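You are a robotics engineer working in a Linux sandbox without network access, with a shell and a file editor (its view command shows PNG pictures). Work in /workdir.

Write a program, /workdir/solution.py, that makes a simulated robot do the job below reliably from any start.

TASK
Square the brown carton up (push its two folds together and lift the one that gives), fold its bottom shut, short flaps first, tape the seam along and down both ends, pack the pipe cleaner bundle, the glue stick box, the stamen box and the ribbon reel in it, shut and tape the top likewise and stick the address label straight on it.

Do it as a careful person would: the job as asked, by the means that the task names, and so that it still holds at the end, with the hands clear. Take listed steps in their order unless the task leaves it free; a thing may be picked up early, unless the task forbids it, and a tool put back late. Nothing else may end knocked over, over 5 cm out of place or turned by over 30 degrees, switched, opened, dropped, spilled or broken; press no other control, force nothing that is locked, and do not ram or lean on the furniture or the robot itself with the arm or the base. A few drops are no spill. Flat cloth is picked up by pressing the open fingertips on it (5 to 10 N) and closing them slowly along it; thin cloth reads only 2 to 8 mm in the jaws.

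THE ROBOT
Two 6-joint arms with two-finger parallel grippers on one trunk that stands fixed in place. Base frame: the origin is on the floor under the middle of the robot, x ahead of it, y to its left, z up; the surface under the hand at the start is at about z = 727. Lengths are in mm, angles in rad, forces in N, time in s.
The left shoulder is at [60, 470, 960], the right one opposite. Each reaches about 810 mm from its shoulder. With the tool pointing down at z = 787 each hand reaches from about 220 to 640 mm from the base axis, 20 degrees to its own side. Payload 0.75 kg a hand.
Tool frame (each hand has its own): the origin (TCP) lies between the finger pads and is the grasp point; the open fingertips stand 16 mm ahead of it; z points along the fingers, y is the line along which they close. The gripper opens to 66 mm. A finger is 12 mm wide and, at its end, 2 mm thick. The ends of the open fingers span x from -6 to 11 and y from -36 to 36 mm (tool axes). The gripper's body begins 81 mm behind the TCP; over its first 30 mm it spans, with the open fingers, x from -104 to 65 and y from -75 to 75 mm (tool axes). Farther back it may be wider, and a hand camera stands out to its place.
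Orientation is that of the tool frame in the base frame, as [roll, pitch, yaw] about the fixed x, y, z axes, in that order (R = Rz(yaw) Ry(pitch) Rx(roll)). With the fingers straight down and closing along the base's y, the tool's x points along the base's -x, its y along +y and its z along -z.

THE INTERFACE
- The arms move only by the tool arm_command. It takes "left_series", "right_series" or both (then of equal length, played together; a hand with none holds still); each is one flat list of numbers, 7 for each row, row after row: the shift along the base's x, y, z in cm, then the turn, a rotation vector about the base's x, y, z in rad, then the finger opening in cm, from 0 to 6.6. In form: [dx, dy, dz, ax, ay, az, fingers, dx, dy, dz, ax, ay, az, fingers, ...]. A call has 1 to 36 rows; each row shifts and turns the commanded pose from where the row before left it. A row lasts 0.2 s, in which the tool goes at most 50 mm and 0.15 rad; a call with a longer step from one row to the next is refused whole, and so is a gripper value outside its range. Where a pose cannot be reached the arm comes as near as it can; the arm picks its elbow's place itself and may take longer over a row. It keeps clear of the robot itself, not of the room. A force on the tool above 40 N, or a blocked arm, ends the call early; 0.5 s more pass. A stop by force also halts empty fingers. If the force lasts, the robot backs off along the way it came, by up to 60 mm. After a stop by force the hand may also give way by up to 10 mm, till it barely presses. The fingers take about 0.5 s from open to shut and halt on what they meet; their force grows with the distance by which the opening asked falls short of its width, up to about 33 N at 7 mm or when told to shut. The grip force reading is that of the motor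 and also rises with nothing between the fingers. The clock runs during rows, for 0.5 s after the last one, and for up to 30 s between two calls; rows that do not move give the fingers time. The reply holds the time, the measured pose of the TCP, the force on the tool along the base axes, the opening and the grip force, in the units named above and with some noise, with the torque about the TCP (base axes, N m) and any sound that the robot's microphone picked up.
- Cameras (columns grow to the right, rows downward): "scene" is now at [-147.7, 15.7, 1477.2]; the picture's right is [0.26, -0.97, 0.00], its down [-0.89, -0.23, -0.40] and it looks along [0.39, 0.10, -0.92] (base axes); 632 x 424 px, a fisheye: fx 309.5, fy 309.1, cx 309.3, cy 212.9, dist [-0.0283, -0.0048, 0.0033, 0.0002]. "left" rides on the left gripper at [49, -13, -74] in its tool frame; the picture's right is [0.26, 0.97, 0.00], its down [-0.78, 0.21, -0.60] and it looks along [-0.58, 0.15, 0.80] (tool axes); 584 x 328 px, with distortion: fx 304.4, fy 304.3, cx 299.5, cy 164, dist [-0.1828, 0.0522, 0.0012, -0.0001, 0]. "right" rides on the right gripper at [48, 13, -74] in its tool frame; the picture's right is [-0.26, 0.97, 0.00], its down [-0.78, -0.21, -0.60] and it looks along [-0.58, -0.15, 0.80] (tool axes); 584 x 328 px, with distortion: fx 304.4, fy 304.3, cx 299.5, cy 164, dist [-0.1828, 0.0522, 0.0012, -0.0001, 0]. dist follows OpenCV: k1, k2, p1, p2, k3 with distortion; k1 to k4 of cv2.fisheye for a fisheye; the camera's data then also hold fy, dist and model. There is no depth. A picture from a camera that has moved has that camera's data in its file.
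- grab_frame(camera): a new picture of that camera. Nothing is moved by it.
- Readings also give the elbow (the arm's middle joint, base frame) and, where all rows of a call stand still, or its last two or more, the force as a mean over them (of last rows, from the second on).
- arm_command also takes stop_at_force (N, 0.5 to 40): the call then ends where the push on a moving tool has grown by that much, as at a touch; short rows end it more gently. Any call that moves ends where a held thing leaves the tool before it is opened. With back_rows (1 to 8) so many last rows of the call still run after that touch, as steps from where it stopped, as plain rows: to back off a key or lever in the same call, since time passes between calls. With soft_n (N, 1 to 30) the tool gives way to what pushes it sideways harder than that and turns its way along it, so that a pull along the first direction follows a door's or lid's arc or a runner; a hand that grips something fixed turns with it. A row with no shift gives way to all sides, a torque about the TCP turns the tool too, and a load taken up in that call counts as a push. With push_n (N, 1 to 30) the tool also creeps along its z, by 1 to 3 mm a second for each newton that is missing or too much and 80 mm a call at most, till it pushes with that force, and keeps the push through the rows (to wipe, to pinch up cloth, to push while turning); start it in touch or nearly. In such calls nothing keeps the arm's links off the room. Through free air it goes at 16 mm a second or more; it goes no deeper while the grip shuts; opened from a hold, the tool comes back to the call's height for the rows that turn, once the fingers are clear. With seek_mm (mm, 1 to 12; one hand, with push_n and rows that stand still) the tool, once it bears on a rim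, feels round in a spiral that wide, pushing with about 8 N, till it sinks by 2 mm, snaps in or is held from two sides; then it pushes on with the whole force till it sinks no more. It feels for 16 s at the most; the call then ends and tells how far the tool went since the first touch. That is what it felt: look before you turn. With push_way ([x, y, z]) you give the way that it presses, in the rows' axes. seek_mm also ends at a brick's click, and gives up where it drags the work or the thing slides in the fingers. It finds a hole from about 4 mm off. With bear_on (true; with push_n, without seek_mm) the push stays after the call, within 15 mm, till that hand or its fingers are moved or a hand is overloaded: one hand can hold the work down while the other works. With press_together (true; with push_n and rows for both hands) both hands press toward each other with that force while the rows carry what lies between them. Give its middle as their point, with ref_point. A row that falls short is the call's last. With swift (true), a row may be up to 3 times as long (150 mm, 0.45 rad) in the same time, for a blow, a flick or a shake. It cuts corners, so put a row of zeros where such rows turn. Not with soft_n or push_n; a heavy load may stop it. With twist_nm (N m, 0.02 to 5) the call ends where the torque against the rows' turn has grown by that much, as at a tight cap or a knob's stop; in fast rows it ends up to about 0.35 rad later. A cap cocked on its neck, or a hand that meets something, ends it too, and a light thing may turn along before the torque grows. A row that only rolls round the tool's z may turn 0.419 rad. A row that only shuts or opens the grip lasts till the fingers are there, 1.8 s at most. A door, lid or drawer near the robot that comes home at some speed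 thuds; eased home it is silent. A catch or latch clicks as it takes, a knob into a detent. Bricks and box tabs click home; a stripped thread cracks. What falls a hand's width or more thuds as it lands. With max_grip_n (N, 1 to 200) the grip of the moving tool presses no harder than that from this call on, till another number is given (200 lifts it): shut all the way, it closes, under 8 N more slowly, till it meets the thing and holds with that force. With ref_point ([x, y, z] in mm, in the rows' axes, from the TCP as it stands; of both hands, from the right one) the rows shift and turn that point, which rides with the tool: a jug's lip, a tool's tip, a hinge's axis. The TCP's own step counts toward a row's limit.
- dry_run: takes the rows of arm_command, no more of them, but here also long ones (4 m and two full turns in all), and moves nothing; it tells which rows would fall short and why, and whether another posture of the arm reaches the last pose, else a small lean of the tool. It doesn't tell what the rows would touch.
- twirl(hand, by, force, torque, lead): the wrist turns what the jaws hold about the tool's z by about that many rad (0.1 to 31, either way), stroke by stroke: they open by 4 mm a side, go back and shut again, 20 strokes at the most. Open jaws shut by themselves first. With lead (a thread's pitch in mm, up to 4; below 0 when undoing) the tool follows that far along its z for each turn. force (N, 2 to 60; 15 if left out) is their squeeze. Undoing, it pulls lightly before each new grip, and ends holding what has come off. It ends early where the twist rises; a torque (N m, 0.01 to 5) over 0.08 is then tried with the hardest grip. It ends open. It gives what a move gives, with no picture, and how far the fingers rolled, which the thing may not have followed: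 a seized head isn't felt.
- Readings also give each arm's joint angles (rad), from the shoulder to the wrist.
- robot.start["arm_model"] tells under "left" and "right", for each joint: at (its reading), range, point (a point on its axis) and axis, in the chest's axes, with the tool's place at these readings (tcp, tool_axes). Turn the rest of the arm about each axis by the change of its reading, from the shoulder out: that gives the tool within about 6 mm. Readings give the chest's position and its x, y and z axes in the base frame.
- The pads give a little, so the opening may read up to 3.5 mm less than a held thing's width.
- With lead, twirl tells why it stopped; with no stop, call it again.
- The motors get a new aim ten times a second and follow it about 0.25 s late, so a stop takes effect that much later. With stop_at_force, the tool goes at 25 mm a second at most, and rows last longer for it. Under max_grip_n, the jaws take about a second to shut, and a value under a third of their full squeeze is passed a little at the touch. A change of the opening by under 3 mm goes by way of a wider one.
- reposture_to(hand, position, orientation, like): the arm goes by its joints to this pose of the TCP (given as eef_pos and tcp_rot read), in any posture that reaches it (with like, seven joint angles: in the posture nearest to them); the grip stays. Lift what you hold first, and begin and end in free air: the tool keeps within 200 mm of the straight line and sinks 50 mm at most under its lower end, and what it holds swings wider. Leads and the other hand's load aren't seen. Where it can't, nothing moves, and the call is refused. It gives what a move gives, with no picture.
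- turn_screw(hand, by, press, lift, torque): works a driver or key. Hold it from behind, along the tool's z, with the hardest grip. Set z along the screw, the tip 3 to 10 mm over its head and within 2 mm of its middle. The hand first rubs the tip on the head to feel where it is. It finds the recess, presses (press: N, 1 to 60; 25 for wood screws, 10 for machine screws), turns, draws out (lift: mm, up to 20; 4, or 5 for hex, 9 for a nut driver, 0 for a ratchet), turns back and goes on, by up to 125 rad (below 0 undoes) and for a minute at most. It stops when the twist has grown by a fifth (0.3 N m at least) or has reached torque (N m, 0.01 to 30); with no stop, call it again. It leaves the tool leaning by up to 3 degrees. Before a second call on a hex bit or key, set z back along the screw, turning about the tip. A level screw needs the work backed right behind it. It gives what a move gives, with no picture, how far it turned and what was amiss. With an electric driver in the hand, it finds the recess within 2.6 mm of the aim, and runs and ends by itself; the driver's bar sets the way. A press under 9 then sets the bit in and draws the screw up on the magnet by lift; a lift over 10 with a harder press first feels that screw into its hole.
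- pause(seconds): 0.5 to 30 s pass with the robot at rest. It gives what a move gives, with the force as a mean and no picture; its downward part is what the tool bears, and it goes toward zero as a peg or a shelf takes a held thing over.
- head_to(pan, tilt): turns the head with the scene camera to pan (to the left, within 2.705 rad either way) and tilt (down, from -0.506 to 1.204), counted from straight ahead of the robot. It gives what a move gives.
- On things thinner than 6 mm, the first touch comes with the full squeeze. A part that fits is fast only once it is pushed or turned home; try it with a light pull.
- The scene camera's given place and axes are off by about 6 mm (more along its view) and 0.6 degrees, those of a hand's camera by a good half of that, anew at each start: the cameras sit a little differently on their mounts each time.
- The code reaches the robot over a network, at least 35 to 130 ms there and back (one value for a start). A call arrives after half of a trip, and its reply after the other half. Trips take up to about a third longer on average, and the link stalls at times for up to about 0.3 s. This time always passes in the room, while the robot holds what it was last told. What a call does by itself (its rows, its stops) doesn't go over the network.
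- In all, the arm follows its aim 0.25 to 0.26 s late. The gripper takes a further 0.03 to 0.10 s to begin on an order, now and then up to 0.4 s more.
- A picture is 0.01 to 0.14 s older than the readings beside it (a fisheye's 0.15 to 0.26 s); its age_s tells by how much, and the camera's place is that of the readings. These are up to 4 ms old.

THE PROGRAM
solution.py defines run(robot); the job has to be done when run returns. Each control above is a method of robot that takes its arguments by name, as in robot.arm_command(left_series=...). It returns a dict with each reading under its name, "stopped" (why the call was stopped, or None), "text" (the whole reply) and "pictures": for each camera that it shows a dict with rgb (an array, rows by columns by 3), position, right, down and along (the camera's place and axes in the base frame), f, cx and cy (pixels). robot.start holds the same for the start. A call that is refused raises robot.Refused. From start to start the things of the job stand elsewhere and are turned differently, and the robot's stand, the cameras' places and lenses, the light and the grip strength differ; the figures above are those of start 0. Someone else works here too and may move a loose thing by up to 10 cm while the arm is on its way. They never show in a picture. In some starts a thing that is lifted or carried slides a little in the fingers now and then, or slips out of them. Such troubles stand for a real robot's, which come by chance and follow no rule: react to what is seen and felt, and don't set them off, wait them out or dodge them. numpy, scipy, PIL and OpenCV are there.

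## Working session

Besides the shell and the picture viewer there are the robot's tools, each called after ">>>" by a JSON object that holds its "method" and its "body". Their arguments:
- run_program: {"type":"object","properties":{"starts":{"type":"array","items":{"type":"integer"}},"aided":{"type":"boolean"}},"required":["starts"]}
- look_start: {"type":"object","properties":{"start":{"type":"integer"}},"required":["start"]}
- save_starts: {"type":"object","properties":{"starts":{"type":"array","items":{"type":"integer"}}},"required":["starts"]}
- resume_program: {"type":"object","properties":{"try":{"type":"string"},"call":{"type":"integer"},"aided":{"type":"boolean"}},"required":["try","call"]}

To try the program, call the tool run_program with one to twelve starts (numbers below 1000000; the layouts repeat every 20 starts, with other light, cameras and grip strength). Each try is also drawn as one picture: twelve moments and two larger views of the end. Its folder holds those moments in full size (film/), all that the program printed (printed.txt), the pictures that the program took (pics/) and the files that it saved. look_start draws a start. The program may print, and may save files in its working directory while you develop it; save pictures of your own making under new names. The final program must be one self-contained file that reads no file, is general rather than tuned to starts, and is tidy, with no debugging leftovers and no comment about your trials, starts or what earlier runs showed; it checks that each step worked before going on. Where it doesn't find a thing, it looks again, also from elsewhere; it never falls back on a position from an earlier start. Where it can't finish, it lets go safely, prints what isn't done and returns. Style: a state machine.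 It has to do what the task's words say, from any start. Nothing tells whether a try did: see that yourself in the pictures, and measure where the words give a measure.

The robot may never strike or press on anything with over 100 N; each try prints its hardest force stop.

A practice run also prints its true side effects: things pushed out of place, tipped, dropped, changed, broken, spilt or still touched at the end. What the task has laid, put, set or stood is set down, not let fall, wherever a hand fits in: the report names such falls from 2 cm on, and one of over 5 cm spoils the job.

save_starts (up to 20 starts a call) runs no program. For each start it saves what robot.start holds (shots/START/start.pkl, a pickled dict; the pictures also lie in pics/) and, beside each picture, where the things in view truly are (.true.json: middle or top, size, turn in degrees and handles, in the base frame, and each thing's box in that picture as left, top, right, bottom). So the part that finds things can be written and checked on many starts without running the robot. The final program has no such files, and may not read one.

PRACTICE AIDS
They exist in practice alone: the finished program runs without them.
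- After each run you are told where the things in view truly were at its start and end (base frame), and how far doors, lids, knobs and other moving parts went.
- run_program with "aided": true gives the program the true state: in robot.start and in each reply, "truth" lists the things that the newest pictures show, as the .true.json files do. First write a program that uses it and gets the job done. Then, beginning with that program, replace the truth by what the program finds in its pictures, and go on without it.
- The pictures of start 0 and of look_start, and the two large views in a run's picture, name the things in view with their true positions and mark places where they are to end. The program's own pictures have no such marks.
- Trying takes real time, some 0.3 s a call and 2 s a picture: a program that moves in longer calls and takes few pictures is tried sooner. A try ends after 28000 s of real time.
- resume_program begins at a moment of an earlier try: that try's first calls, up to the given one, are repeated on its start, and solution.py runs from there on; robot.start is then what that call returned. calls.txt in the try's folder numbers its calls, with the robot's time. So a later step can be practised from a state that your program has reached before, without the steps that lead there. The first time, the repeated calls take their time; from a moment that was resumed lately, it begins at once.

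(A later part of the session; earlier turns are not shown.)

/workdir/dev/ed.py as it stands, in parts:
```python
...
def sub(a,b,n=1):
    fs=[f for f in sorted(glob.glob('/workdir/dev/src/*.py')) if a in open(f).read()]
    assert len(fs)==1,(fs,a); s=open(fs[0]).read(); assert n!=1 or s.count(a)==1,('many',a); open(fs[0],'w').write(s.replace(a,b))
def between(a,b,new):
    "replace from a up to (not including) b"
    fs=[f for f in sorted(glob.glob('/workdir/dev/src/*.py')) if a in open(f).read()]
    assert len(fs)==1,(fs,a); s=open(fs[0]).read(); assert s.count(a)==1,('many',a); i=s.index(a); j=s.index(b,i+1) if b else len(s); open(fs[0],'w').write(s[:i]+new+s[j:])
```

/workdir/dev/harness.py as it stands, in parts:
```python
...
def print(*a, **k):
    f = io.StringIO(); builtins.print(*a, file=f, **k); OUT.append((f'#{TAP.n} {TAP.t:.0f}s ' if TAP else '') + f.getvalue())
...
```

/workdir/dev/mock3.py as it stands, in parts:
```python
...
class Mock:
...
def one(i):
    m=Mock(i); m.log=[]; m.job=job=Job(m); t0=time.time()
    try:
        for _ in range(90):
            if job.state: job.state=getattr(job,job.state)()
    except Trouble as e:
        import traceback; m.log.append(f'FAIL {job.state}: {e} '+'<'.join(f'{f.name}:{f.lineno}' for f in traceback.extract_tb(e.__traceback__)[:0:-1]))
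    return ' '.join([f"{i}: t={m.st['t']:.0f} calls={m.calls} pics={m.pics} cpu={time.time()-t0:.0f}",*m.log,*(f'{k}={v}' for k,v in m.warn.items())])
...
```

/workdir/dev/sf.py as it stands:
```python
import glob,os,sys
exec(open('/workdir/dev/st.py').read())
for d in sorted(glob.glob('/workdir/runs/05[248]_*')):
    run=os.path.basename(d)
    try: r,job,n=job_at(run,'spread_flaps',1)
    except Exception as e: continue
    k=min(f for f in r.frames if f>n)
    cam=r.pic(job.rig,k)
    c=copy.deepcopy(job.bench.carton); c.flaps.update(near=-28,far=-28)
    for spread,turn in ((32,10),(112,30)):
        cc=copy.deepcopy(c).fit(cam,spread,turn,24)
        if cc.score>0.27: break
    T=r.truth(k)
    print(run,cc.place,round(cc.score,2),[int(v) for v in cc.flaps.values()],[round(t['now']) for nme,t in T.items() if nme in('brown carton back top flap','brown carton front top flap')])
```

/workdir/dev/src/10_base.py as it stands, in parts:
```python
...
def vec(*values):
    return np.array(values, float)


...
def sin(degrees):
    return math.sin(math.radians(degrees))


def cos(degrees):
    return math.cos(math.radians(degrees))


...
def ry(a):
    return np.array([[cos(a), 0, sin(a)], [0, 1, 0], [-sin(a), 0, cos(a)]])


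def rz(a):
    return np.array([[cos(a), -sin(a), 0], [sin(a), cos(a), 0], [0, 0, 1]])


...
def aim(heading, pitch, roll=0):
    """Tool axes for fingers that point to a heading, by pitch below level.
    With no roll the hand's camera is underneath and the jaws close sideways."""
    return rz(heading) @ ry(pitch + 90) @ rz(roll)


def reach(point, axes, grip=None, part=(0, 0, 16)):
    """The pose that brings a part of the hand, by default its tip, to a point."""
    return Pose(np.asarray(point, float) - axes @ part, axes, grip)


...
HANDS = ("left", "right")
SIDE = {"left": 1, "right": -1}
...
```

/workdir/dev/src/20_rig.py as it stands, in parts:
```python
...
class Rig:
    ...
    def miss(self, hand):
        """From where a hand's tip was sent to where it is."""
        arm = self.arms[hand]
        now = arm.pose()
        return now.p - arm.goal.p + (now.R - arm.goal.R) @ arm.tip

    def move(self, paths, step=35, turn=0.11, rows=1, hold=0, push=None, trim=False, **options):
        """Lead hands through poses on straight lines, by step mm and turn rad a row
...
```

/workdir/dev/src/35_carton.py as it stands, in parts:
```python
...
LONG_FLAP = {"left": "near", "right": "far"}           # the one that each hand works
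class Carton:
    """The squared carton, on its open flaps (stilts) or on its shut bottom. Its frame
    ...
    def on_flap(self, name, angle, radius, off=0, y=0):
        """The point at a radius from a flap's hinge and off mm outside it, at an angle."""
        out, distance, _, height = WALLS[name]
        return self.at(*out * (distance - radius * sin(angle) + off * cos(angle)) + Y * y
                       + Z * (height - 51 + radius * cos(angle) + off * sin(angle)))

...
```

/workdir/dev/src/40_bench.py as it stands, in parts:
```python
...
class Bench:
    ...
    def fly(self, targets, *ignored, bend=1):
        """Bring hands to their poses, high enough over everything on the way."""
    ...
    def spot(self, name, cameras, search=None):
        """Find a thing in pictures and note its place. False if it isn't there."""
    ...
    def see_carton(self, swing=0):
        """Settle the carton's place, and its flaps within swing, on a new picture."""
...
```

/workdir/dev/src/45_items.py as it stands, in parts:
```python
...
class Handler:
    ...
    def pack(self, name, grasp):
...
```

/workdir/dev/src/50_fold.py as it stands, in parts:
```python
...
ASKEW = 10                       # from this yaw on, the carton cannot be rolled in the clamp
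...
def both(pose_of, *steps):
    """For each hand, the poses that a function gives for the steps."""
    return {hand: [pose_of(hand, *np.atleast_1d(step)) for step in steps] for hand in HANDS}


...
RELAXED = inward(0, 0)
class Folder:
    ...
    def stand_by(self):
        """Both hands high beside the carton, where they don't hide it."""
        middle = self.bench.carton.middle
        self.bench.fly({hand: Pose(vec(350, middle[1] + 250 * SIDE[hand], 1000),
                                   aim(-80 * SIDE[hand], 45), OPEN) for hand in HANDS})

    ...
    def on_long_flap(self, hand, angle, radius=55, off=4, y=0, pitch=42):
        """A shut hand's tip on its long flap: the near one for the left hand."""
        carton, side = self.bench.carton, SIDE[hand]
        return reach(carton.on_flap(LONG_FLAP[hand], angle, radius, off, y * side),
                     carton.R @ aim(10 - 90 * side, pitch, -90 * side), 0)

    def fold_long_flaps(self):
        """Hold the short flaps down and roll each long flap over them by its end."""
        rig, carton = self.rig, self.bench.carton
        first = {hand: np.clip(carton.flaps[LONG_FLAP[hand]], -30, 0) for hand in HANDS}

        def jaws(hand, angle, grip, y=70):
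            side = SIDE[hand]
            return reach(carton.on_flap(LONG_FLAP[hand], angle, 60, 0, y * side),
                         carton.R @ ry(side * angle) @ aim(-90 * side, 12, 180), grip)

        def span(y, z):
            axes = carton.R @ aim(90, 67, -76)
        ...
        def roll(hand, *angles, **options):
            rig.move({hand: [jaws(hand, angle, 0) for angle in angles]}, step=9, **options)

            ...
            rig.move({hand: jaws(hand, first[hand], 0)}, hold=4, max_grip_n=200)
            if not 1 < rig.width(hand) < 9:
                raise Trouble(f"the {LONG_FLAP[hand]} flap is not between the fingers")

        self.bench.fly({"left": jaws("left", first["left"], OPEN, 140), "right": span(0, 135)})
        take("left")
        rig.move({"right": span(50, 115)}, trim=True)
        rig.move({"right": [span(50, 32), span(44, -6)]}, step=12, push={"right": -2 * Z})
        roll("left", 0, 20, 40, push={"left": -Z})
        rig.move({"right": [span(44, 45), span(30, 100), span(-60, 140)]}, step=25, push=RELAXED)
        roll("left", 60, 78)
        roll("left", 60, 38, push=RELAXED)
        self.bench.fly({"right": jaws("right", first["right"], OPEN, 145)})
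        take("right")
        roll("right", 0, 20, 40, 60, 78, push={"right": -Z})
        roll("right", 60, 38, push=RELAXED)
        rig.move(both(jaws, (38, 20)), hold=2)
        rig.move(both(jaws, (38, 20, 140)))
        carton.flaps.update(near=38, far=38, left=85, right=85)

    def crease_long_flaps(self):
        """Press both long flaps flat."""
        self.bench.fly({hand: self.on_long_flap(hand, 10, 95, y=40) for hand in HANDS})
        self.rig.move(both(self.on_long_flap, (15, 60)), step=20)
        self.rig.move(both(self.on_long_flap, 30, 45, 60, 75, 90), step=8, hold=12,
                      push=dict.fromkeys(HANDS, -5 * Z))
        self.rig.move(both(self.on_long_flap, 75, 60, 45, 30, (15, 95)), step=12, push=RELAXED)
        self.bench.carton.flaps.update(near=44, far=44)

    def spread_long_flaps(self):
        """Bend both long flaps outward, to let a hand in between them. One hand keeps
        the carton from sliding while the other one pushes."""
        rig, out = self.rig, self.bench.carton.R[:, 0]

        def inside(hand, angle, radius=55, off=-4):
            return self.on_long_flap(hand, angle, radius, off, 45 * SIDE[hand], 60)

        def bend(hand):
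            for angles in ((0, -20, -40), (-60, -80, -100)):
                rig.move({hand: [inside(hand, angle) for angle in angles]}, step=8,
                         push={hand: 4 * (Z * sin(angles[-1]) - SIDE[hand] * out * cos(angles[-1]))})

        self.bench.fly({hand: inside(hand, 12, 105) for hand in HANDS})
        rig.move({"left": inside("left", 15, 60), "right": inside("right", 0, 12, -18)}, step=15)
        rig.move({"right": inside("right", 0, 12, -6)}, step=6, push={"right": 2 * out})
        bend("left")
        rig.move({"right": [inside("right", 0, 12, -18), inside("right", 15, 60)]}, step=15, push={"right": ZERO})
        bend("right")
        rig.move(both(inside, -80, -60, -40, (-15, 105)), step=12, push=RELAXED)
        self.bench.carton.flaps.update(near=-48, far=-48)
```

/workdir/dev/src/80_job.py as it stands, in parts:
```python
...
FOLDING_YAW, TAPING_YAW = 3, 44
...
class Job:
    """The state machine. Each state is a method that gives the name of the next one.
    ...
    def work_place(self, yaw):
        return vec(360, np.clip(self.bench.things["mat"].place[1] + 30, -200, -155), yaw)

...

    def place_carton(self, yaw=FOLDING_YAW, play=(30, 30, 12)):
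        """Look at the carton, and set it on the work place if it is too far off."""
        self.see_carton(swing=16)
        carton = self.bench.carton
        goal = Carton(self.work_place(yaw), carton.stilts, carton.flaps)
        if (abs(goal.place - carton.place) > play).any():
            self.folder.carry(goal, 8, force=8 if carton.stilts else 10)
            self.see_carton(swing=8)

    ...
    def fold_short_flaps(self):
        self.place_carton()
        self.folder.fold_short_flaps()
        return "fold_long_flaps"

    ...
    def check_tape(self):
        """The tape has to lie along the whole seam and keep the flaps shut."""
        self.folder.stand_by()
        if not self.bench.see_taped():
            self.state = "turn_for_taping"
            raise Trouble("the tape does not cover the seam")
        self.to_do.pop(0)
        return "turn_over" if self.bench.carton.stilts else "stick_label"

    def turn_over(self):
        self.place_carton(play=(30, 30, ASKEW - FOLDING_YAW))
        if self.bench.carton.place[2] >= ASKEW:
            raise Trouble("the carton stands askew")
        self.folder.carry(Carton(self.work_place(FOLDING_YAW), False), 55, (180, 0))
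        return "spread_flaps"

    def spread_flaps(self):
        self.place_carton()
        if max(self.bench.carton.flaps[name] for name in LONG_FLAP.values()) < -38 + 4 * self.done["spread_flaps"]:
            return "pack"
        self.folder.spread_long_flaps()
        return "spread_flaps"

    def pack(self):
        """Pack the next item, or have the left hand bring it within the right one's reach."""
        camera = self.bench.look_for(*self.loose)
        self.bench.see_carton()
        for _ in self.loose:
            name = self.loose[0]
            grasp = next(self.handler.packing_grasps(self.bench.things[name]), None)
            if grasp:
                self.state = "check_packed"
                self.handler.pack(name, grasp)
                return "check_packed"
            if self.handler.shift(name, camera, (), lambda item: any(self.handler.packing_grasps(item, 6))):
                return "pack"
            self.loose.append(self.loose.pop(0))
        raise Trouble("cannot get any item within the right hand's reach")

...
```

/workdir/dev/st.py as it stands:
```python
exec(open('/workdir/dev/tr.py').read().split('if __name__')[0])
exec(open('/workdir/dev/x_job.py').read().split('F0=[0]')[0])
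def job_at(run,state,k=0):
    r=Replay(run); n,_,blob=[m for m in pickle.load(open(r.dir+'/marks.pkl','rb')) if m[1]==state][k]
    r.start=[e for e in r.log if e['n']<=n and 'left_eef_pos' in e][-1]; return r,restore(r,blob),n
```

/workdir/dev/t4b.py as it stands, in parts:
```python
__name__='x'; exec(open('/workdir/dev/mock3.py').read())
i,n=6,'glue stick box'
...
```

```bash
cd /workdir/dev; sed -i 's/k=min(f for f in r.frames if f>n)/k=min(f for f,_ in r.frames if f>n)/' sf.py; python3 sf.py
```

```text
052_start13 [ 360.  -198.5    1.5] 0.36 [-48, -56, 0, 2] [-49, -49]
052_start19 [ 355.  -151.5    1.5] 0.41 [-48, -52, 2, 0] [-50, -49]
052_start4 [ 358.5 -152.     2.2] 0.39 [-46, -48, 2, -4] [-48, -48]
052_start5 [ 355.  -197.5    4.5] 0.42 [-46, -58, 0, 2] [-48, -48]
054_start10 [ 346.5 -197.     0.8] 0.41 [-48, -52, 0, 0] [-50, -48]
054_start14 [ 356.5 -197.     3.2] 0.38 [-48, -56, 2, 2] [-48, -50]
054_start15 [ 308.  -185.8   21.8] 0.36 [-10, -26, 0, 2] [-10, -24]
054_start4 [ 363.  -152.5    2. ] 0.39 [-48, -46, 4, -4] [-48, -48]
054_start8 [ 358.  -151.5    3. ] 0.36 [-48, -50, 2, 0] [-49, -49]
058_start0 [ 360.5 -198.     2. ] 0.35 [-30, -56, 2, 0] [-49, -58]
058_start1 [ 314.  -199.5   14. ] 0.34 [-6, -54, -12, -2] [-11, -50]
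058_start11 [ 440.5 -162.5    7.2] 0.34 [-54, -26, -4, 2] [-17, -56]
058_start12 [ 355.  -200.6    4. ] 0.31 [-30, -40, 2, 0] [-58, -49]
058_start15 [ 355.  -197.9    5.5] 0.34 [-30, -36, 2, 0] [-62, -50]
058_start18 [ 348.5 -199.5    2.5] 0.37 [-54, -48, 2, -2] [-49, -57]
058_start2 [ 346.5 -201.5    1.8] 0.38 [-50, -56, 2, 2] [-48, -53]
058_start3 [ 352.5 -197.5    4.5] 0.34 [-54, -46, 2, 0] [-48, -56]
058_start6 [ 343.5 -199.5    0.5] 0.32 [-32, -50, 2, -2] [-49, -58]
058_start7 [ 347.5 -203.     1. ] 0.38 [-52, -36, 0, 2] [-56, -49]
058_start9 [ 353.5 -203.     3. ] 0.36 [-30, -54, 0, 0] [-58, -50]
```

```bash
cd /workdir/dev; cat ed.py; cat mk; cat mock3.py; cat bld
```

```text
import glob
def sub(a,b,n=1):
    fs=[f for f in sorted(glob.glob('/workdir/dev/src/*.py')) if a in open(f).read()]
    assert len(fs)==1,(fs,a); s=open(fs[0]).read(); assert n!=1 or s.count(a)==1,('many',a); open(fs[0],'w').write(s.replace(a,b))
def between(a,b,new):
    "replace from a up to (not including) b"
    fs=[f for f in sorted(glob.glob('/workdir/dev/src/*.py')) if a in open(f).read()]
    assert len(fs)==1,(fs,a); s=open(fs[0]).read(); assert s.count(a)==1,('many',a); i=s.index(a); j=s.index(b,i+1) if b else len(s); open(fs[0],'w').write(s[:i]+new+s[j:])
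#!/bin/bash
cd /workdir/dev; export OMP_NUM_THREADS=1; python3 mock3.py "$@" > /tmp/m1 2>&1; sed -E 's/ (drag-?1\[[^]]*\]|[a-z]{4})>(\[[^]]*\]|None)/./g; s/calls=[0-9]* pics=[0-9]* cpu=[0-9]*//' /tmp/m1 | cut -c1-250
# kinematic mock with perfect perception: reach, joint jumps, clearances
exec(open('/workdir/dev/new.py').read())
import traceback
MATY={0:(353,-280),1:(453,-330),2:(353,-280),7:(403,-330),8:(453,-180),9:(353,-280),14:(403,-330),16:(453,-180)}
GUNX={0:531,1:618,2:529,4:578,5:529,7:598,8:609,9:509,13:617,14:604,12:669,16:609}
def world(i):
    s,T=shot(i); W={n:true_place(T,n) for n in ('flat carton','label')+ITEMN}
    if i in MATY: W['mat']=vec(*MATY[i],0)
    elif 'hamper tray' in T: W['mat']=true_place(T,'mat')
    else: m=find('mat',[Camera(s['pictures']['scene'])],(400,-230),(130,220),(0,0)).place; W['mat']=vec(round((m[0]-3)/50)*50+3,round((m[1]+30)/50)*50-30,0)
    W['tape gun']=vec(GUNX.get(i,W['mat'][0]+160),W['mat'][1]-352,10); return s,W
class Mock:
    class Refused(Exception): pass
    def __init__(s,i):
        s.start,s.W=world(i); s.st=dict(s.start,text='heard: rip',stopped=None,pictures={}); s.rig=Rig(s); s.c={h:a.command for h,a in s.rig.arms.items()}; s.warn={}; s.calls=0; s.pics=0
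    def low(s,k,v,lim):
        if v<lim: k=[f.name+str(f.lineno) for f in traceback.extract_stack() if 'src/' in f.filename and 'rig' not in f.filename and f.name not in('fly','<genexpr>','roll')][-1]+':'+k; s.warn[k]=min(s.warn.get(k,1e9),round(float(v),1))
    def arm_command(s,**k):
        R={h:np.reshape(k.get(h+'_series',[]),(-1,7)) for h in HANDS}; n=max(map(len,R.values())); s.calls+=1
        for j in range(n):
            P={}
            for h,a in s.rig.arms.items():
                if len(R[h]):
                    r=R[h][j]; s.c[h]=Pose(s.c[h].p+r[:3]*10,rotmat(r[3:6])@s.c[h].R); q=a.inverse(s.c[h],a.readings); q=q-a.lead(q,0*q,ZERO)
                    s.low(h[0]+'jump',-abs(q-a.readings).max(),-.6); a.readings=q; s.st[h+'_grip_width']=r[6]*10 or 45*s.job.rig.arms[h].loaded; s.low(h[0]+'j5',abs(np.degrees(q[4])),0)
                P[h]=hand_points(a.pose()._replace(grip=s.st[h+'_grip_width']),s.job.rig.arms[h].cargo)
                if len(R[h]) and norm(s.job.rig.arms[h].push)<7:
                    B=s.job.bench; fixed=B.blocks('carton',*B.things)
                    for n,bl in [('plat',fixed[:1]),('leaf',fixed[1:])]+[(n,t.blocks()) for n,t in B.things.items() if n not in('mat','flat carton') and not(n in ITEMS and norm(t.p-a.pose().p)<60) and not(n=='tape gun' and 'gun' in s.job.state) and not(n=='label' and s.job.state=='stick_label')]:
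                        s.low(h[0]+'-'+n[:4],gap(P[h],bl),2)
                        if os.environ.get('DBG') and gap(P[h],bl)<0: print(s.job.state,n,P[h][gaps(P[h],bl).argmin()],a.pose().p,s.job.rig.arms[h].goal.p)
            s.low('hands',np.linalg.norm(P['left'][:,None]-P['right'],axis=2).min(),0 if s.job.state=='check_gun' else 25)
        for h,a in s.job.rig.arms.items(): s.st[h+'_joint angles']=np.insert(a.inverse(a.goal,s.rig.arms[h].readings),2,0)
        s.st['t']+=.6+.2*max(map(len,R.values()))
        return dict(s.st)
    def pause(s,**k): return dict(s.st)
    head_to=pause
class FakeCam:
    def colour(s,n): return np.ones((9,9),np.float32)
    def project(s,p): return np.full(np.shape(p)[:-1]+(2,),4.)
def _pic(rig,name): rig.robot.pics+=1; return FakeCam()
Rig.picture=_pic
def _spot(b,name,cams,search=None): p=b.rig.robot.W[name]; b.things[name]=Thing(name,p,b.floor_at(p) if name in ITEMS else TABLE); return True
Bench.spot=_spot; Bench.see_carton=lambda b,*a,**k:b.rig.picture('scene'); calibrate=lambda *a:{1:999}
Bench.see_tube=Bench.see_carton; Bench.see_flat=lambda b,c:b.things["flat carton"].place
def _w(rig,h):
    w=rig.reply[h+'_grip_width']; st=rig.robot.job.state
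    return w or (30 if sys._getframe(1).f_code.co_name=='pick' or st in('make_room','pack') else 21.8 if 'gun' in st or 'tape' in st else 0 if 'label' in st else 2.5)
Rig.width=_w
_d=Folder.drag
def _drag(f,place,side,shift): _d(f,place,side,shift); m=f.rig.robot; m.W['flat carton']=dragged(place,side,shift); m.log.append(f"drag{side}{shift[:2].astype(int)}>{m.W['flat carton'].astype(int)}")
Folder.drag=_drag
_s=Handler.shift
def _shift(h,name,*a): r=_s(h,name,*a); m=h.rig.robot; m.W[name]=h.bench.things[name].place; m.log.append(f'{name[:4]}>{m.W[name].astype(int) if r else None}'); return r
Handler.shift=_shift
if os.path.exists('/workdir/dev/mock_more.py'): exec(open('/workdir/dev/mock_more.py').read())
def one(i):
    m=Mock(i); m.log=[]; m.job=job=Job(m); t0=time.time()
    try:
        for _ in range(90):
            if job.state: job.state=getattr(job,job.state)()
    except Trouble as e:
        import traceback; m.log.append(f'FAIL {job.state}: {e} '+'<'.join(f'{f.name}:{f.lineno}' for f in traceback.extract_tb(e.__traceback__)[:0:-1]))
    return ' '.join([f"{i}: t={m.st['t']:.0f} calls={m.calls} pics={m.pics} cpu={time.time()-t0:.0f}",*m.log,*(f'{k}={v}' for k,v in m.warn.items())])
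if __name__=='__main__':
    import multiprocessing as mp
    for o in mp.Pool(2).imap(one,list(map(int,sys.argv[1:])) or range(20)): o=' '.join(o.split()); print(o if len(o)<620 else o[:200]+' ... '+o[-400:])
#!/usr/bin/env python3
# bld [stop=STATE] [from=RUN:STATE[:k]] [extra files]
import sys,glob,pickle,zlib,base64
D='/workdir/dev/'; s=''.join(open(f).read() for f in sorted(glob.glob(D+'src/*.py')))
if 'final' not in sys.argv:
    s+=''.join(open(D+f).read() for f in ['harness.py','truth.py','x_job.py']+[a for a in sys.argv[1:] if a.endswith('.py')])
for a in sys.argv[1:]:
    if a.startswith(('fails=','tmax=','roll=')): s+='\n'+a.upper()+'\n'
    if a.startswith('stop='): s+=f'\nSTOP={a[5:]!r}\n'
    if a.startswith('from='):
        run,state,*k=a[5:].split(':'); d=sorted(glob.glob(f'/workdir/runs/{run}'))[0]
        n,_,blob=[m for m in pickle.load(open(d+'/marks.pkl','rb')) if m[1]==state][int(k[0]) if k else 0]
        s+=f'\nN0={n}\nBLOB={base64.b64encode(zlib.compress(blob))!r}\n'; print('resume',d.split('/')[-1],n)
open('/workdir/solution.py','w').write(s)
```

```bash
cd /workdir/dev; ./pr 058_start0 110 | tail -22 | sed 's/[a-z]*bf=[0-9]*//g; s/[lr]w=[0-9]*//g; s/  */ /g'; ./pr 058_start1 110 | tail -12 | sed 's/[a-z]*bf=[0-9]*//g; s/[lr]w=[0-9]*//g; s/  */ /g'
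```

```text
#360 850s put [ 330.9 -198.8 762.4]
#361 853s == pack -> check_packed btf=-58 ftf=-49 
#364 863s packed ['stamen box'] ('pipe', array([ -3. , -57.4, 20. ]), -180, 0) ('glue', array([ 0.9, 55.5, 
#364 863s == check_packed -> pack btf=-58 ftf=-49 
#367 868s fit [ 360.5 -200. 2. ] err [0.8 3.7 0.3] 0.39 [-56, -52, 2, 0]
#370 876s spot ribbon reel True 1 [1.7 0.9 0. ] 0.8
#373 882s pick ribbon reel right [340.3 98.3 754.9] 48.8
#381 896s put [ 390.2 -199. 760.4]
#382 899s == pack -> check_packed btf=-58 ftf=-49 
#384 903s packed ['ribbon reel'] ('pipe', array([ -2.6, -59.9, 20. ]), -179, 0) ('glue', array([ 0.5, 58. ,
#384 903s == check_packed -> fold_short_flaps btf=-58 ftf=-49 
#386 910s fit [ 360.5 -200.5 2.5] err [-4. 1.2 -1.5] 0.4 [-56, -54, 2, 0]
#390 927s == fold_short_flaps -> fold_long_flaps btf=-58 ftf=-49 ltf=73 rtf=
#392 931s fit [ 364.5 -201. 1.8] err [-2.9 -0.2 -1.7] 0.46 [-56, -56, 78, 76]
#395 941s == fold_long_flaps -> None btf=-58 ftf=-49 ltf=73 rtf=74 
#395 941s fold_long_flaps: the near flap is not between the fingers
#402 953s fit [ 376. -214.5 10.5] err [-1.4 -1.5 -0.5] 0.45 [-58, -54, 82, 74]
#402 953s == fold_long_flaps -> None btf=-58 ftf=-49 ltf=73 rtf=74 
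#402 953s fold_long_flaps: the left arm would run into a joint's stop
#409 962s fit [ 375.5 -214.5 10.2] err [-1.9 -1.5 -0.7] 0.45 [-58, -52, 80, 76]
#409 962s == fold_long_flaps -> None btf=-58 ftf=-49 ltf=73 rtf=74 
#409 962s fold_long_flaps: the left arm would run into a joint's stop
#372 816s spot glue stick box False 5
#376 827s spot glue stick box False 6
#379 832s spot glue stick box False 7
#379 832s == pack -> None btf=-11 
#379 832s pack: cannot find the glue stick box
#386 842s spot glue stick box False 1
#389 849s spot glue stick box False 3
#392 853s spot glue stick box False 5
#396 865s spot glue stick box False 6
#399 871s spot glue stick box False 7
#399 871s == pack -> None btf=-11 
#399 871s pack: cannot find the glue stick box
```

```bash
cd /workdir/dev; cat > e1.py <<'EOF'
exec(open('ed.py').read())
between('    def spread_long_flaps(self):',None,'''    def spread_long_flaps(self):
        """Bend both long flaps outward, to let a hand in between them. A hand that a stiff
        crease holds back pushes harder before it goes down."""
        rig, carton = self.rig, self.bench.carton
        forces = dict.fromkeys(HANDS, 4.0)

        def angle(hand, by):
            return max(min(0, carton.flaps[LONG_FLAP[hand]] + 8) - by, -100)

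        def inside(hand, by, radius=55):
            return self.on_long_flap(hand, angle(hand, by), radius, -4, 45 * SIDE[hand], 60)

        def outward(hand, by):
            return carton.R @ (-SIDE[hand] * cos(angle(hand, by)), 0, sin(angle(hand, by)))

        def bend(*steps, radius=55):
            rig.move(both(inside, *((by, radius) for by in steps)), step=8, rows=3,
                     push={hand: forces[hand] * outward(hand, steps[-1]) for hand in HANDS})

        self.bench.fly({hand: inside(hand, -12, 105) for hand in HANDS})
        rig.move(both(inside, (-15, 60)), step=15)
        bend(0, 20, 42)
        for _ in range(3):
            lags = {hand: max(0, -rig.miss(hand) @ outward(hand, 42)) for hand in HANDS}
            if max(lags.values()) < 4:
                break
            forces = {hand: min(9, forces[hand] + lags[hand] / 5) for hand in HANDS}
            bend(42)
        bend(60, 80, 100, radius=51)
        carton.flaps.update(near=-48, far=-48)
        rig.move(both(inside, 40, 20, 0, (-25, 105)), step=12, push=RELAXED)
''')
sub('''first = {hand: np.clip(carton.flaps[LONG_FLAP[hand]], -30, 0) for hand in HANDS}''','''first = {hand: np.clip(carton.flaps[LONG_FLAP[hand]], -38, 0) for hand in HANDS}''')
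sub('''carton.R @ ry(side * angle) @ aim(-90 * side, 12, 180), grip)''','''carton.R @ ry(side * max(angle, -27)) @ aim(-90 * side, 12, 180), grip)''')
sub('roll("left", 0, 20, 40, push','roll("left", first["left"] / 2, 0, 20, 40, push')
sub('roll("right", 0, 20, 40, 60, 78, push','roll("right", first["right"] / 2, 0, 20, 40, 60, 78, push')
between('    def spread_flaps(self):','    def pack(self):\n        """Pack','''    def spread_flaps(self):
        self.place_carton(swing=26)
        if max(self.bench.carton.flaps[name] for name in LONG_FLAP.values()) < -38 + 4 * self.done["spread_flaps"]:
            return "pack"
        self.folder.spread_long_flaps()
        self.bench.carton.flaps.update(near=-30, far=-30)      # midway, so that the next look decides
        return "spread_flaps"

''')
sub('def place_carton(self, yaw=FOLDING_YAW, play=(30, 30, 12)):','def place_carton(self, yaw=FOLDING_YAW, play=(30, 30, 12), swing=16):')
sub('''too far off."""
        self.see_carton(swing=16)''','''too far off."""
        self.see_carton(swing)''')
EOF
python3 e1.py; cat mock_more.py; cat > sw.py <<'EOF'
# sweep carton places for single states: python3 sw.py state[,state] [playx playy playyaw]
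exec(open('/workdir/dev/mock3.py').read().split("def one(")[0])
def case(a):
    i,state,stilts,d=a
    m=Mock(i); m.log=[]; m.job=job=Job(m); job.state=state; b=job.bench
    b.spot('mat',None); b.spot('label',None); b.spot('tape gun',None)
    fl={'fold_short_flaps':{},'fold_long_flaps':dict(left=70,right=70),'crease_long_flaps':dict(left=85,right=85,near=38,far=38)}.get(state,{})
    if not stilts and state.startswith('fold'): fl.update(near=-48,far=-48)
    b.carton=Carton(job.work_place(FOLDING_YAW)+d,stilts,fl); job.folder.stand_by(); m.warn={}
    try: getattr(job,state)()
    except Trouble as e: return a,'FAIL '+str(e)[:40]+' '+'<'.join(f'{f.name}:{f.lineno}' for f in traceback.extract_tb(e.__traceback__)[:1:-1] if 'rig' not in f.filename)
    return a,' '.join(f'{k}={v}' for k,v in m.warn.items())
if __name__=='__main__':
    import multiprocessing as mp
    px,py,pw=map(float,sys.argv[2:5]) if len(sys.argv)>2 else (29,29,11.9)
    C=[(i,st,s,vec(x,y,w)) for st in sys.argv[1].split(',') for s in ((False,) if 'spread' in st else (True,) if st=='turn_over' else (True,False)) for i,y in((7,-py),(7,0),(16,0),(16,py)) for x in(-px,0,px) for w in(-pw,-pw/2,0,pw/2,pw)]
    G={}
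    for a,o in mp.Pool(2).imap(case,C):
        if o:
            import re; G.setdefault((a[1],a[2],re.sub(r'=-?[0-9.]+','',o)),[]).append(f"{a[0]}:{a[3][0]:.0f},{a[3][1]:.0f},{a[3][2]:.0f}"+('('+','.join(re.findall(r'=(-?[0-9]+)',o))+')' if '=' in o else ''))
    for k,v in G.items(): print(k,len(v),' '.join(v)[:330])
EOF
export OMP_NUM_THREADS=1; time python3 sw.py fold_short_flaps,fold_long_flaps,crease_long_flaps,spread_flaps
```

```text
def _st(b): b.carton.flaps=dict.fromkeys(WALLS,90); return True
Bench.see_taped=_st
def _sr(t): t.rig.move({"right": [t.rolling(-150, 35, 0), t.rolling(-25, 28, 0),t.rolling(-150, 35, 0)]})
Taper.see_roller=_sr
def _sp(h,names): h.bench.fly({"right": h.bench.view_from("right", at_height(h.bench.carton.top, MAT), 330)}); return names
Handler.see_packed=_sp; Labeller.see_label=lambda l:0
def _spot2(b,name,cams,search=None): return False if search and search.needed==.7 else _spot(b,name,cams,search)
Bench.spot=_spot2
if os.environ.get('PERT'):
    K=int(os.environ['PERT']); _world=world; RNG=[0]
    def world(i):
        s,W=_world(i); RNG[0]=g=np.random.default_rng(100*K+i); d=g.choice((-1,1),3)*(9,6,0)
        return s,{n:p+d for n,p in W.items()}
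    def _after(name,size):
        f=getattr(Folder,name)
        def g(self,*a,**k):
            f(self,*a,**k); d=RNG[0].choice((-1,1),3)*size
            if name=='drag': self.rig.robot.W['flat carton']=self.bench.things['flat carton'].place=self.bench.things['flat carton'].place+d
            else: self.bench.carton.place=self.bench.carton.place+d
        setattr(Folder,name,g)
    _after('carry',vec(11,11,3)); _after('drag',vec(4,4,3))
    _sq=Job.square
    def _square(j): r=_sq(j); j.bench.carton.place=j.bench.carton.place+RNG[0].choice((-1,1),3)*(8,12,3); return r
    Job.square=_square
('fold_short_flaps', True, 'FAIL the left arm does not reach [ 398. -154. inverse:198<fold_short_flaps:203') 1 7:29,-29,-12
('fold_short_flaps', False, "FAIL the left arm would run into a joint's st fold_short_flaps:203") 1 7:29,-29,-12
('fold_long_flaps', True, "FAIL the left arm would run into a joint's st fly:58<fold_long_flaps:236") 2 7:-29,-29,12 7:-29,0,12
('fold_long_flaps', False, "FAIL the left arm would run into a joint's st fly:58<fold_long_flaps:236") 9 7:-29,-29,6 7:0,-29,6 7:-29,0,6 7:0,0,6 7:29,0,12 16:-29,0,6 16:29,0,12 16:-29,29,6 16:29,29,12
('fold_long_flaps', False, "FAIL the right arm would run into a joint's s fold_long_flaps:239") 3 7:-29,-29,12 7:0,-29,12 7:29,-29,12
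('fold_long_flaps', False, "FAIL the left arm would run into a joint's st roll:228<fold_long_flaps:242") 1 7:29,-29,-12
('fold_long_flaps', False, "FAIL the left arm would run into a joint's st roll:228<fold_long_flaps:240") 5 7:-29,0,12 7:0,0,12 16:-29,0,12 16:0,0,12 16:-29,29,12
('fold_long_flaps', False, 'fold_long_flaps242:l-labe') 1 7:29,0,-12(-0)
('fold_long_flaps', False, "FAIL the left arm would run into a joint's st take:231<fold_long_flaps:237") 1 16:0,0,6
('fold_long_flaps', False, "FAIL the left arm would run into a joint's st fly:60<fold_long_flaps:236") 1 16:0,29,12
('crease_long_flaps', True, 'crease_long_flaps256:hands') 1 7:-29,-29,12(24)
('crease_long_flaps', False, 'crease_long_flaps256:hands') 6 7:0,-29,12(24) 7:29,0,12(24) 16:0,0,12(24) 16:29,0,12(24) 16:0,29,12(24) 16:29,29,12(24)
('spread_flaps', False, 'bend277:l-plat') 12 7:-29,-29,0(-2) 7:-29,-29,6(-5) 7:-29,-29,12(-7) 7:-29,0,0(-1) 7:-29,0,6(-4) 7:-29,0,12(-5) 16:-29,0,0(-1) 16:-29,0,6(-3) 16:-29,0,12(-6) 16:-29,29,0(-0) 16:-29,29,6(-3) 16:-29,29,12(-6)
real	3m43.027s
user	6m29.780s
sys	0m24.400s
```

```bash
cd /workdir/dev; python3 - <<'EOF'
exec(open('ed.py').read())
sub('''            side = SIDE[hand]
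            return reach(carton.on_flap(LONG_FLAP[hand], angle, 60, 0, y * side),
                         carton.R @ ry(side * max(angle, -27)) @ aim(-90 * side, 12, 180), grip)''','''            side = SIDE[hand]
            yaw = carton.place[2] if hand == "right" else min(carton.place[2], 3)   # to keep the wrist bent
            return reach(carton.on_flap(LONG_FLAP[hand], angle, 60, 0, y * side),
                         rz(yaw) @ ry(side * max(angle, -27)) @ aim(-90 * side, 12, 180), grip)''')
sub('play=(30, 30, 12), swing','play=(26, 26, 6), swing')
sub('self.place_carton(play=(30, 30, ASKEW - FOLDING_YAW))','self.place_carton()')
EOF
export OMP_NUM_THREADS=1; time python3 sw.py fold_long_flaps,turn_over 25.9 25.9 5.9
```

```text
('turn_over', True, 'carry176:r-tape') 2 16:26,0,3(1) 16:26,0,6(-0)
real	1m39.844s
user	3m4.557s
sys	0m10.739s
```

```bash
cd /workdir/dev; cat src/60_tape.py
```

```text
# ------------------------------------------------------------------ taping

# The gun's frame here has its origin in the middle of the roller.
ROLLER_HEIGHT, ROLLER, HANDLE = 29, 12.5, 22
GUN_GRIP = Pose(vec(-186, 32.3, -7), aim(0, 48, 180))
GUN_WEIGHT, GUN_MIDDLE = 5, vec(-117, 42, 0)
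GUN_OUTLINE = np.array([(*corner, z) for z in (-27, 27) for corner in
                        np.vstack([disc(54, -103, 60)[::3], disc(ROLLER)[::5], oblong(130, 22, -228, 32)])])
END_WALL = HALF_LENGTH + CARD / 2 + ROLLER       # the roller's y on an end wall
TAIL = 53                                        # how far down the tape goes there
STEEP = 65                                       # tipped up so far, the gun's weight does not turn it in the jaws


def swivelled(grip, angle, slide=0):
    """A grip on the gun after that has turned between the pads and slid along its handle."""
    return reach(grip.p + 9 * grip.R[:, 2] + X * slide, ry(-angle) @ grip.R, part=9 * Z)


class Taper:
    """Works the tape gun with the right hand, while the left one holds the carton."""

    def __init__(self, bench):
        self.bench, self.rig = bench, bench.rig
        self.grip = GUN_GRIP
        self.home = None
        self.track = self.drift = 0      # where the roller is to run across the seam, and how far it strays
        self.twist, self.widest = 0, HANDLE      # the handle's twist in the jaws, and how far it has prised them open

    def hold(self, grip, weight=GUN_WEIGHT):
        self.grip = grip
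        outline, middle, roller = ((points - grip.p) @ grip.R for points in (GUN_OUTLINE, GUN_MIDDLE, ZERO))
        self.rig.arms["right"].carry(outline, weight, middle, roller)

    def twist_to(self, angle):
        self.hold(self.grip._replace(R=self.grip.R @ rz(angle - self.twist)))
        self.twist = angle

    def lying(self, gun, tilt=0, up=0, opening=0):
        """The hand's pose on the gun as it lies, or tilted up on its nose."""
        nose, axes = vec(ROLLER, 0, -ROLLER_HEIGHT), gun.R @ ry(tilt)
        return Pose(gun.p + gun.R @ X * ROLLER + Z * up + axes @ (self.grip.p - nose),
                    axes @ self.grip.R, opening)

    def rolling(self, y, z, lean, x=0):
        """The hand's pose with the roller at a point over the carton's top, and the
        handle leaning ahead from upright."""
        carton = self.bench.carton
        axes = carton.R @ rx(-lean) @ np.column_stack([-Z, -Y, -X])
        return Pose(carton.at(x, y, z + CARD / 2) + axes @ self.grip.p, axes @ self.grip.R, 0)

    def see_gun(self):
        """Settle the gun's place from close by."""
        bench, gun = self.bench, self.bench.things["tape gun"]
        bench.fly({"right": bench.view_from("right", gun.p + gun.R @ (-170, 45, ROLLER_HEIGHT), 290)})
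        close_by = Search(gun.p[:2] + (gun.R @ (-103, 60, 0))[:2], 42, None, 0.55)
        if not bench.spot(gun.name, [self.rig.picture("right")], close_by):
            raise Trouble("the tape gun is no longer where it was")
        return bench.things[gun.name]

    def take(self, gun, grip):
        rig, self.grip = self.rig, grip
        self.bench.fly({"right": self.lying(gun, 0, 70, 44)})
        rig.move({"right": self.lying(gun, 0, 40, 44)}, step=15, trim=True)
        rig.move({"right": self.lying(gun, 0, 0, 44)}, step=8)
        rig.move({"right": self.lying(gun)}, hold=4, max_grip_n=200)
        if not 18 < rig.width("right") < 32:
            raise Trouble("the fingers missed the tape gun's handle")

    def slide(self, gun):
        """Grip the handle in any way that is within reach, and slide the gun toward its
        place as far as the hand can follow."""
        arm, blocks = self.rig.arms["right"], self.bench.blocks(gun.name)
        first, last = (thing.p + thing.R @ GUN_MIDDLE for thing in (gun, self.home))
        way = [Pose(middle - rz(yaw) @ GUN_MIDDLE, rz(yaw)) for middle, yaw in zip(
            np.linspace(first, last, 25), gun.yaw + np.linspace(0, wrap(self.home.yaw - gun.yaw), 25))]

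        def path(grip):
            self.grip = grip
            return list(itertools.takewhile(
                lambda pose: arm.can_reach(pose, shifted(pose, 40 * Z)) and gap(arm.points(pose), blocks) > 3,
                (self.lying(place, 2) for place in way)))

        grips = [Pose(GUN_GRIP.p + (back, 0, abs(lean) / 4), rx(lean) @ aim(0, pitch, roll)) for lean, (back, pitch), roll
                 in itertools.product((0, -15, 15, -28, 28), ((0, 60), (-10, 85), (-50, 110)), (180, 0))]
        grip = max(grips, key=lambda grip: len(path(grip)))
        if len(path(grip)) < 3:
            raise Trouble("the tape gun is out of reach")
        self.take(gun, grip)
        self.rig.move({"right": path(grip)}, step=12, turn=0.06)
        self.rig.release("right", 22)
        self.rig.back_off("right", 70)

    def tipping_place(self, gun):
        """The lying gun, turned and drawn back till the hand can tip it up on its nose."""
        arm = self.rig.arms["right"]
        axes = rz(max(gun.yaw, heading_of(gun.p - arm.shoulder) + 24))
        for back in range(0, 200, 10):
            place = Pose(gun.p - back * axes[:, 0], axes)
            if arm.can_reach(self.lying(place, STEEP, 45)):
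                return place
        raise Trouble("the tape gun is out of reach")

    def fetch(self):
        gun, arm = self.see_gun(), self.rig.arms["right"]
        for _ in range(3):
            self.grip = GUN_GRIP
            pose = self.lying(gun, opening=44)
            if arm.can_reach(pose) and gap(arm.points(pose), self.bench.blocks(gun.name)) > 0:
                break
            self.slide(gun)
            self.bench.look_for(gun.name)
            gun = self.see_gun()
        self.take(gun, GUN_GRIP)
        place = self.tipping_place(gun)
        del self.bench.things[gun.name]
        self.hold(GUN_GRIP, 0.6 * GUN_WEIGHT)
        self.rig.move({"right": [self.lying(place, tilt) for tilt in np.linspace(2, STEEP, 6)]}, step=14)
        self.hold(GUN_GRIP)
        self.rig.move({"right": self.lying(place, STEEP, 45)}, step=12)

    def dangle(self, target):
        """Take the gun to a pose, letting it hang while it turns about the upright."""
        start = self.rig.arms["right"].goal
        turn = heading_of(target.R[:, 1]) - heading_of(start.R[:, 1])
        rest = rotvec(rz(-turn) @ target.R @ start.R.T)
        way = [Pose(start.p + k * (target.p - start.p) + sin(180 * k) * vec(-45, 0, 20),
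                    rz(k * turn) @ rotmat(k * rest) @ start.R) for k in np.linspace(0, 1, 7)[1:]]
        self.rig.move({"right": way}, trim=True)

    def put_back(self):
        """Stand the gun on its nose, and tip it over on to its side."""
        rig, place = self.rig, self.tipping_place(self.home)
        self.dangle(self.lying(place, STEEP, 45))
        try:
            rig.move({"right": [self.lying(place, tilt, tilt / 4) for tilt in np.linspace(STEEP, 12, 5)]}, step=14)
            self.hold(self.grip, 0.6 * GUN_WEIGHT)
            rig.move({"right": [self.lying(place, 3), self.lying(self.home, 2)]}, step=8)
            self.hold(self.grip, 1)
            rig.move({"right": self.lying(self.home)}, rows=3)
        finally:
            rig.release("right", 22)
            self.bench.things["tape gun"] = self.home
            rig.move({"right": shifted(rig.arms["right"].goal, 80 * Z)}, step=20)

    def astride(self, z):
        """The open left hand with a fingertip on each long flap."""
        carton = self.bench.carton
        return reach(carton.at(0, 60, z + CARD / 2), carton.R @ aim(-95, 48), OPEN)

    def aside(self, x, y, z):
        """The shut left hand on the far flap, out of the gun's way."""
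        return reach(self.bench.carton.at(x, y, z + CARD / 2), aim(-100, 35, -90), 0)

    def shut_flaps(self):
        self.bench.fly({"left": self.astride(85)})
        self.rig.move({"left": self.astride(3)}, step=6, push={"left": -12 * Z})
        if self.rig.miss("left")[2] > 9:
            raise Trouble("the flaps do not lie flat")

    def see_roller(self):
        """Show the roller to the left hand's camera, to learn how the gun sits in the jaws."""
        self.rig.move({"right": [self.rolling(y, 35, 0) for y in (-150, -25)]}, step=25, hold=1)
        camera, hand = self.rig.picture("left"), self.rig.arms["right"].pose()
        blue = np.log(camera.rgb[..., 2] + 8)      # the tape has less of it than all behind it
        edges = [(vec(a, -ROLLER, side * 25), Z * side) for a in (4, 0, -4, -8) for side in (1, -1)]
        edges += [(vec(ROLLER - 0.5, -3, z), X) for z in range(-18, 19, 6)]
        points, outward = np.array(edges).transpose(1, 0, 2)

        def agreement(grip):
            inner, outer = (sample(blue, camera.project(
                hand.p + (points + side * np.multiply.outer((0.7, 2, 4), outward) - grip.p) @ grip.R @ hand.R.T))
                for side in (-1, 1))
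            return np.tanh(outer - inner).mean()

        grip = max((swivelled(self.grip, angle, slide) for angle, slide
                    in lattice(np.arange(-5, 22, 0.3), range(-16, 17))), key=agreement)
        self.rig.move({"right": self.rolling(-150, 35, 0)}, step=25)
        if agreement(grip) < 0.35:
            raise Trouble("the tape gun does not sit in the fingers as it should")
        self.hold(grip)

    def roll(self, force, *steps, **options):
        """Lead the roller along the seam, pressing with a force along y and z. Gives what was heard."""
        rig, axes = self.rig, self.bench.carton.R
        rig.heard.clear()
        rig.move({"right": [self.rolling(*step, self.track - self.drift) for step in steps]},
                 push={"right": axes @ vec(0, *force)}, **options)
        self.drift += 0.7 * ((rig.miss("right") @ axes)[0] - self.drift)
        return list(rig.heard)

    def press(self, side, force, z, lean):
        """Lead the roller along an end wall. Its push twists the handle in the jaws, so the hand
        then rolls on by as much as it has given way. Jaws that are prised open also let the gun swivel."""
        rig, arm = self.rig, self.rig.arms["right"]
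        heard = self.roll((-side * force, 0), (side * END_WALL, z, lean), step=6, rows=3)
        miss, swept = [rig.miss("right"), arm.goal.R @ np.cross(Z, arm.tip)] @ self.bench.carton.R[:, 1]
        if abs(miss) > 28:
            raise Trouble("the roller does not meet the carton's end")
        most = 6 + 5 * np.clip(rig.width("right") - HANDLE, 0, 6)
        self.twist_to(np.clip(self.twist + np.clip(math.degrees(1.4 * miss / swept), -7, 7), -most, most))
        self.track += 4.5 * max(0, rig.width("right") - self.widest)
        self.widest = max(self.widest, rig.width("right"))
        return heard

    def lay_tail(self, side, start, end, lean):
        """Roll along an end wall, again a little to either side if no tape comes off the roll."""
        self.roll((0, 0), (side * (END_WALL + 7), start, lean), step=8, rows=3)
        for aside, force in ((0, 3.8), (10, 4.3), (-20, 4.3)):
            self.track += aside
            for share in (0.4, 0.7, 1, 1, 1):
                self.press(side, share * force, start, lean)
            if any(["rip" in self.press(side, force, z, lean) for z in np.linspace(start, end, 4)[1:]]):
                return True
            self.press(side, 1, end, lean)
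        return False

    def tape(self):
        self.track, self.drift, self.widest = 0, 0, HANDLE + 1.3
        self.dangle(self.rolling(-185, 35, 0))
        try:
            self.shut_flaps()
            self.see_roller()
            self.lay_tape()
        finally:
            self.withdraw()

    def lay_tape(self):
        """Roll the tape up one end, along the seam and down the other end, and cut it."""
        rig, roll = self.rig, self.roll
        roll((0, 0), (-END_WALL - 18, -TAIL, 15), step=20)
        if not self.lay_tail(-1, -TAIL, -3, 15):
            raise Trouble("the tape does not stick to the carton's end")
        self.twist_to(0)
        roll((0, 0), (-END_WALL, 0, 15), rows=5)
        roll((0, 0), (-END_WALL, 22, 12), (-82, 22, 10), step=6)
        roll((0, -7), (-87, ROLLER, 10), rows=7)
        if "snap" in roll((1, -7), (0, ROLLER, 10), step=7):
            raise Trouble("the tape has torn")
        rig.move({"left": self.astride(45)}, step=12, push={"left": ZERO})
        rig.move({"left": shifted(self.astride(55), self.bench.carton.R @ (70, 10, 0), 0)})
        rig.travel({"left": self.aside(55, 20, 40)})
        rig.lower("left", self.aside(55, 20, 2), 18)
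        self.track += 3
        roll((1, -7), (50, ROLLER, 25), step=8)
        roll((0.5, -6), (94, ROLLER, 40), step=6)
        roll((0, 0), (102, ROLLER, 45), rows=4)
        roll((0, 0), (END_WALL + 6, ROLLER, 55), step=5)
        self.lay_tail(1, -10, -TAIL, 60)
        if "snap" not in self.press(1, 3.5, -TAIL, 35):
            roll((-3, 0), (END_WALL + 6, -TAIL, 20), step=6)
        self.twist_to(0)
        roll((0, 0), (END_WALL + 12, -TAIL, 35), rows=6)

    def withdraw(self):
        """Take the gun off the carton, wherever it has got to, and then the left hand."""
        (left, right), carton = self.rig.arms.values(), self.bench.carton
        _, y, z = (right.goal.p + right.goal.R @ right.tip - carton.top) @ carton.R
        y = np.sign(y) * 165 if z < ROLLER else y
        self.twist_to(0)
        self.roll((0, 0), (y, z, 20 + 10 * np.sign(y)), (y, 60, 10), step=20, rows=4)
        self.rig.move({"left": shifted(left.goal, carton.R @ (10, 0, 58))}, step=12, push=RELAXED)
        self.roll((0, 0), (-190, 80, 0))


# --------------------------------------------------------------- labelling

LABEL_X = 38                                     # the label's place across the carton's top
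LABEL_HEADING = -25                              # that of the fingers, from the label's length


class Labeller:
    """Takes the label off its feeder by the end that stands out, and sticks it on."""

    def __init__(self, bench):
        self.bench, self.rig = bench, bench.rig

    def peel(self):
        bench, rig = self.bench, self.rig
        label = bench.things["label"]
        close_by = Search(label.p[:2], 21, (label.yaw - 12, label.yaw + 12), 0.45)
        bench.fly({"left": bench.view_from("left", label.p + 75 * Z, 230)})
        if not bench.spot("label", [rig.picture("left")], close_by):
            raise Trouble("the label is no longer where it was")
        label = bench.things["label"]

        def jaws(x, z, opening):
            return reach(label.p + label.R @ (x, 0, 75 + z), label.R @ aim(LABEL_HEADING, 20, -90), opening)

        bench.fly({"left": jaws(-85, 25, 30)}, bend=-1)
        rig.move({"left": jaws(-61, 2, 30)}, step=12, trim=True)
        rig.move({"left": jaws(-33, 0, 30)}, step=6)
        rig.move({"left": jaws(-33, 0, 0)}, hold=4, max_grip_n=200)
        rig.move({"left": [jaws(-46, 1, 0), jaws(-76, 3, 0), jaws(-116, 8, 0)]}, step=6)
        rig.move({"left": jaws(-120, 110, 0)}, step=20)
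        if bench.spot("label", [rig.picture("scene")], close_by._replace(spread=7, needed=0.7)):
            raise Trouble("the label stayed on its feeder")

    def stick(self):
        rig, carton = self.rig, self.bench.carton

        def jaws(y, z, opening=0):
            return reach(carton.at(LABEL_X, y, z + CARD / 2), carton.R @ aim(LABEL_HEADING - 90, 16, -90), opening)

        def finger(y, z, x=0):
            return reach(carton.at(LABEL_X + x, y, z + CARD / 2), carton.R @ aim(60, 50), 0)

        self.bench.fly({"right": finger(-60, 70)})
        self.bench.fly({"left": jaws(42, 80)}, bend=-1)
        rig.move({"left": jaws(42, 45)}, step=12, trim=True)
        rig.move({"left": jaws(42, 7), "right": finger(-15, 30)}, step=5)
        rig.lower("right", finger(-15, 4), 6)
        rig.move({"left": jaws(42, 11, 10)}, hold=3)
        rig.move({"left": jaws(80, 11, 10)}, step=5)
        rig.move({"left": jaws(150, 70, 10), "right": finger(-15, 25)}, step=20, push=RELAXED)
        for x, y in ((0, 10), (-15, 35), (15, 35), (15, -20), (-15, -20)):
            rig.move({"right": finger(y, 22, x)}, step=15)
            rig.lower("right", finger(y, 4, x), 6)
            rig.move({"right": finger(y, 22, x)}, step=6, push=RELAXED)

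    def see_label(self):
        """By how many degrees the label on the carton is askew."""
        camera = self.bench.see_carton()
        carton = self.bench.carton
        guesses = (Thing("label", at_height(carton.at(LABEL_X + x, 9 + y, 0), carton.place[2] + 90),
                         carton.top[2] + CARD / 2 - 75) for x, y in lattice(*[range(-18, 19, 6)] * 2))
        label = refine(max(guesses, key=lambda guess: guess.match(camera, guess.place, 6)), [camera])
        if label.score < 0.35:
            raise Trouble("the label is not on the carton")
        return abs(wrap(label.yaw - carton.place[2], 90))
```

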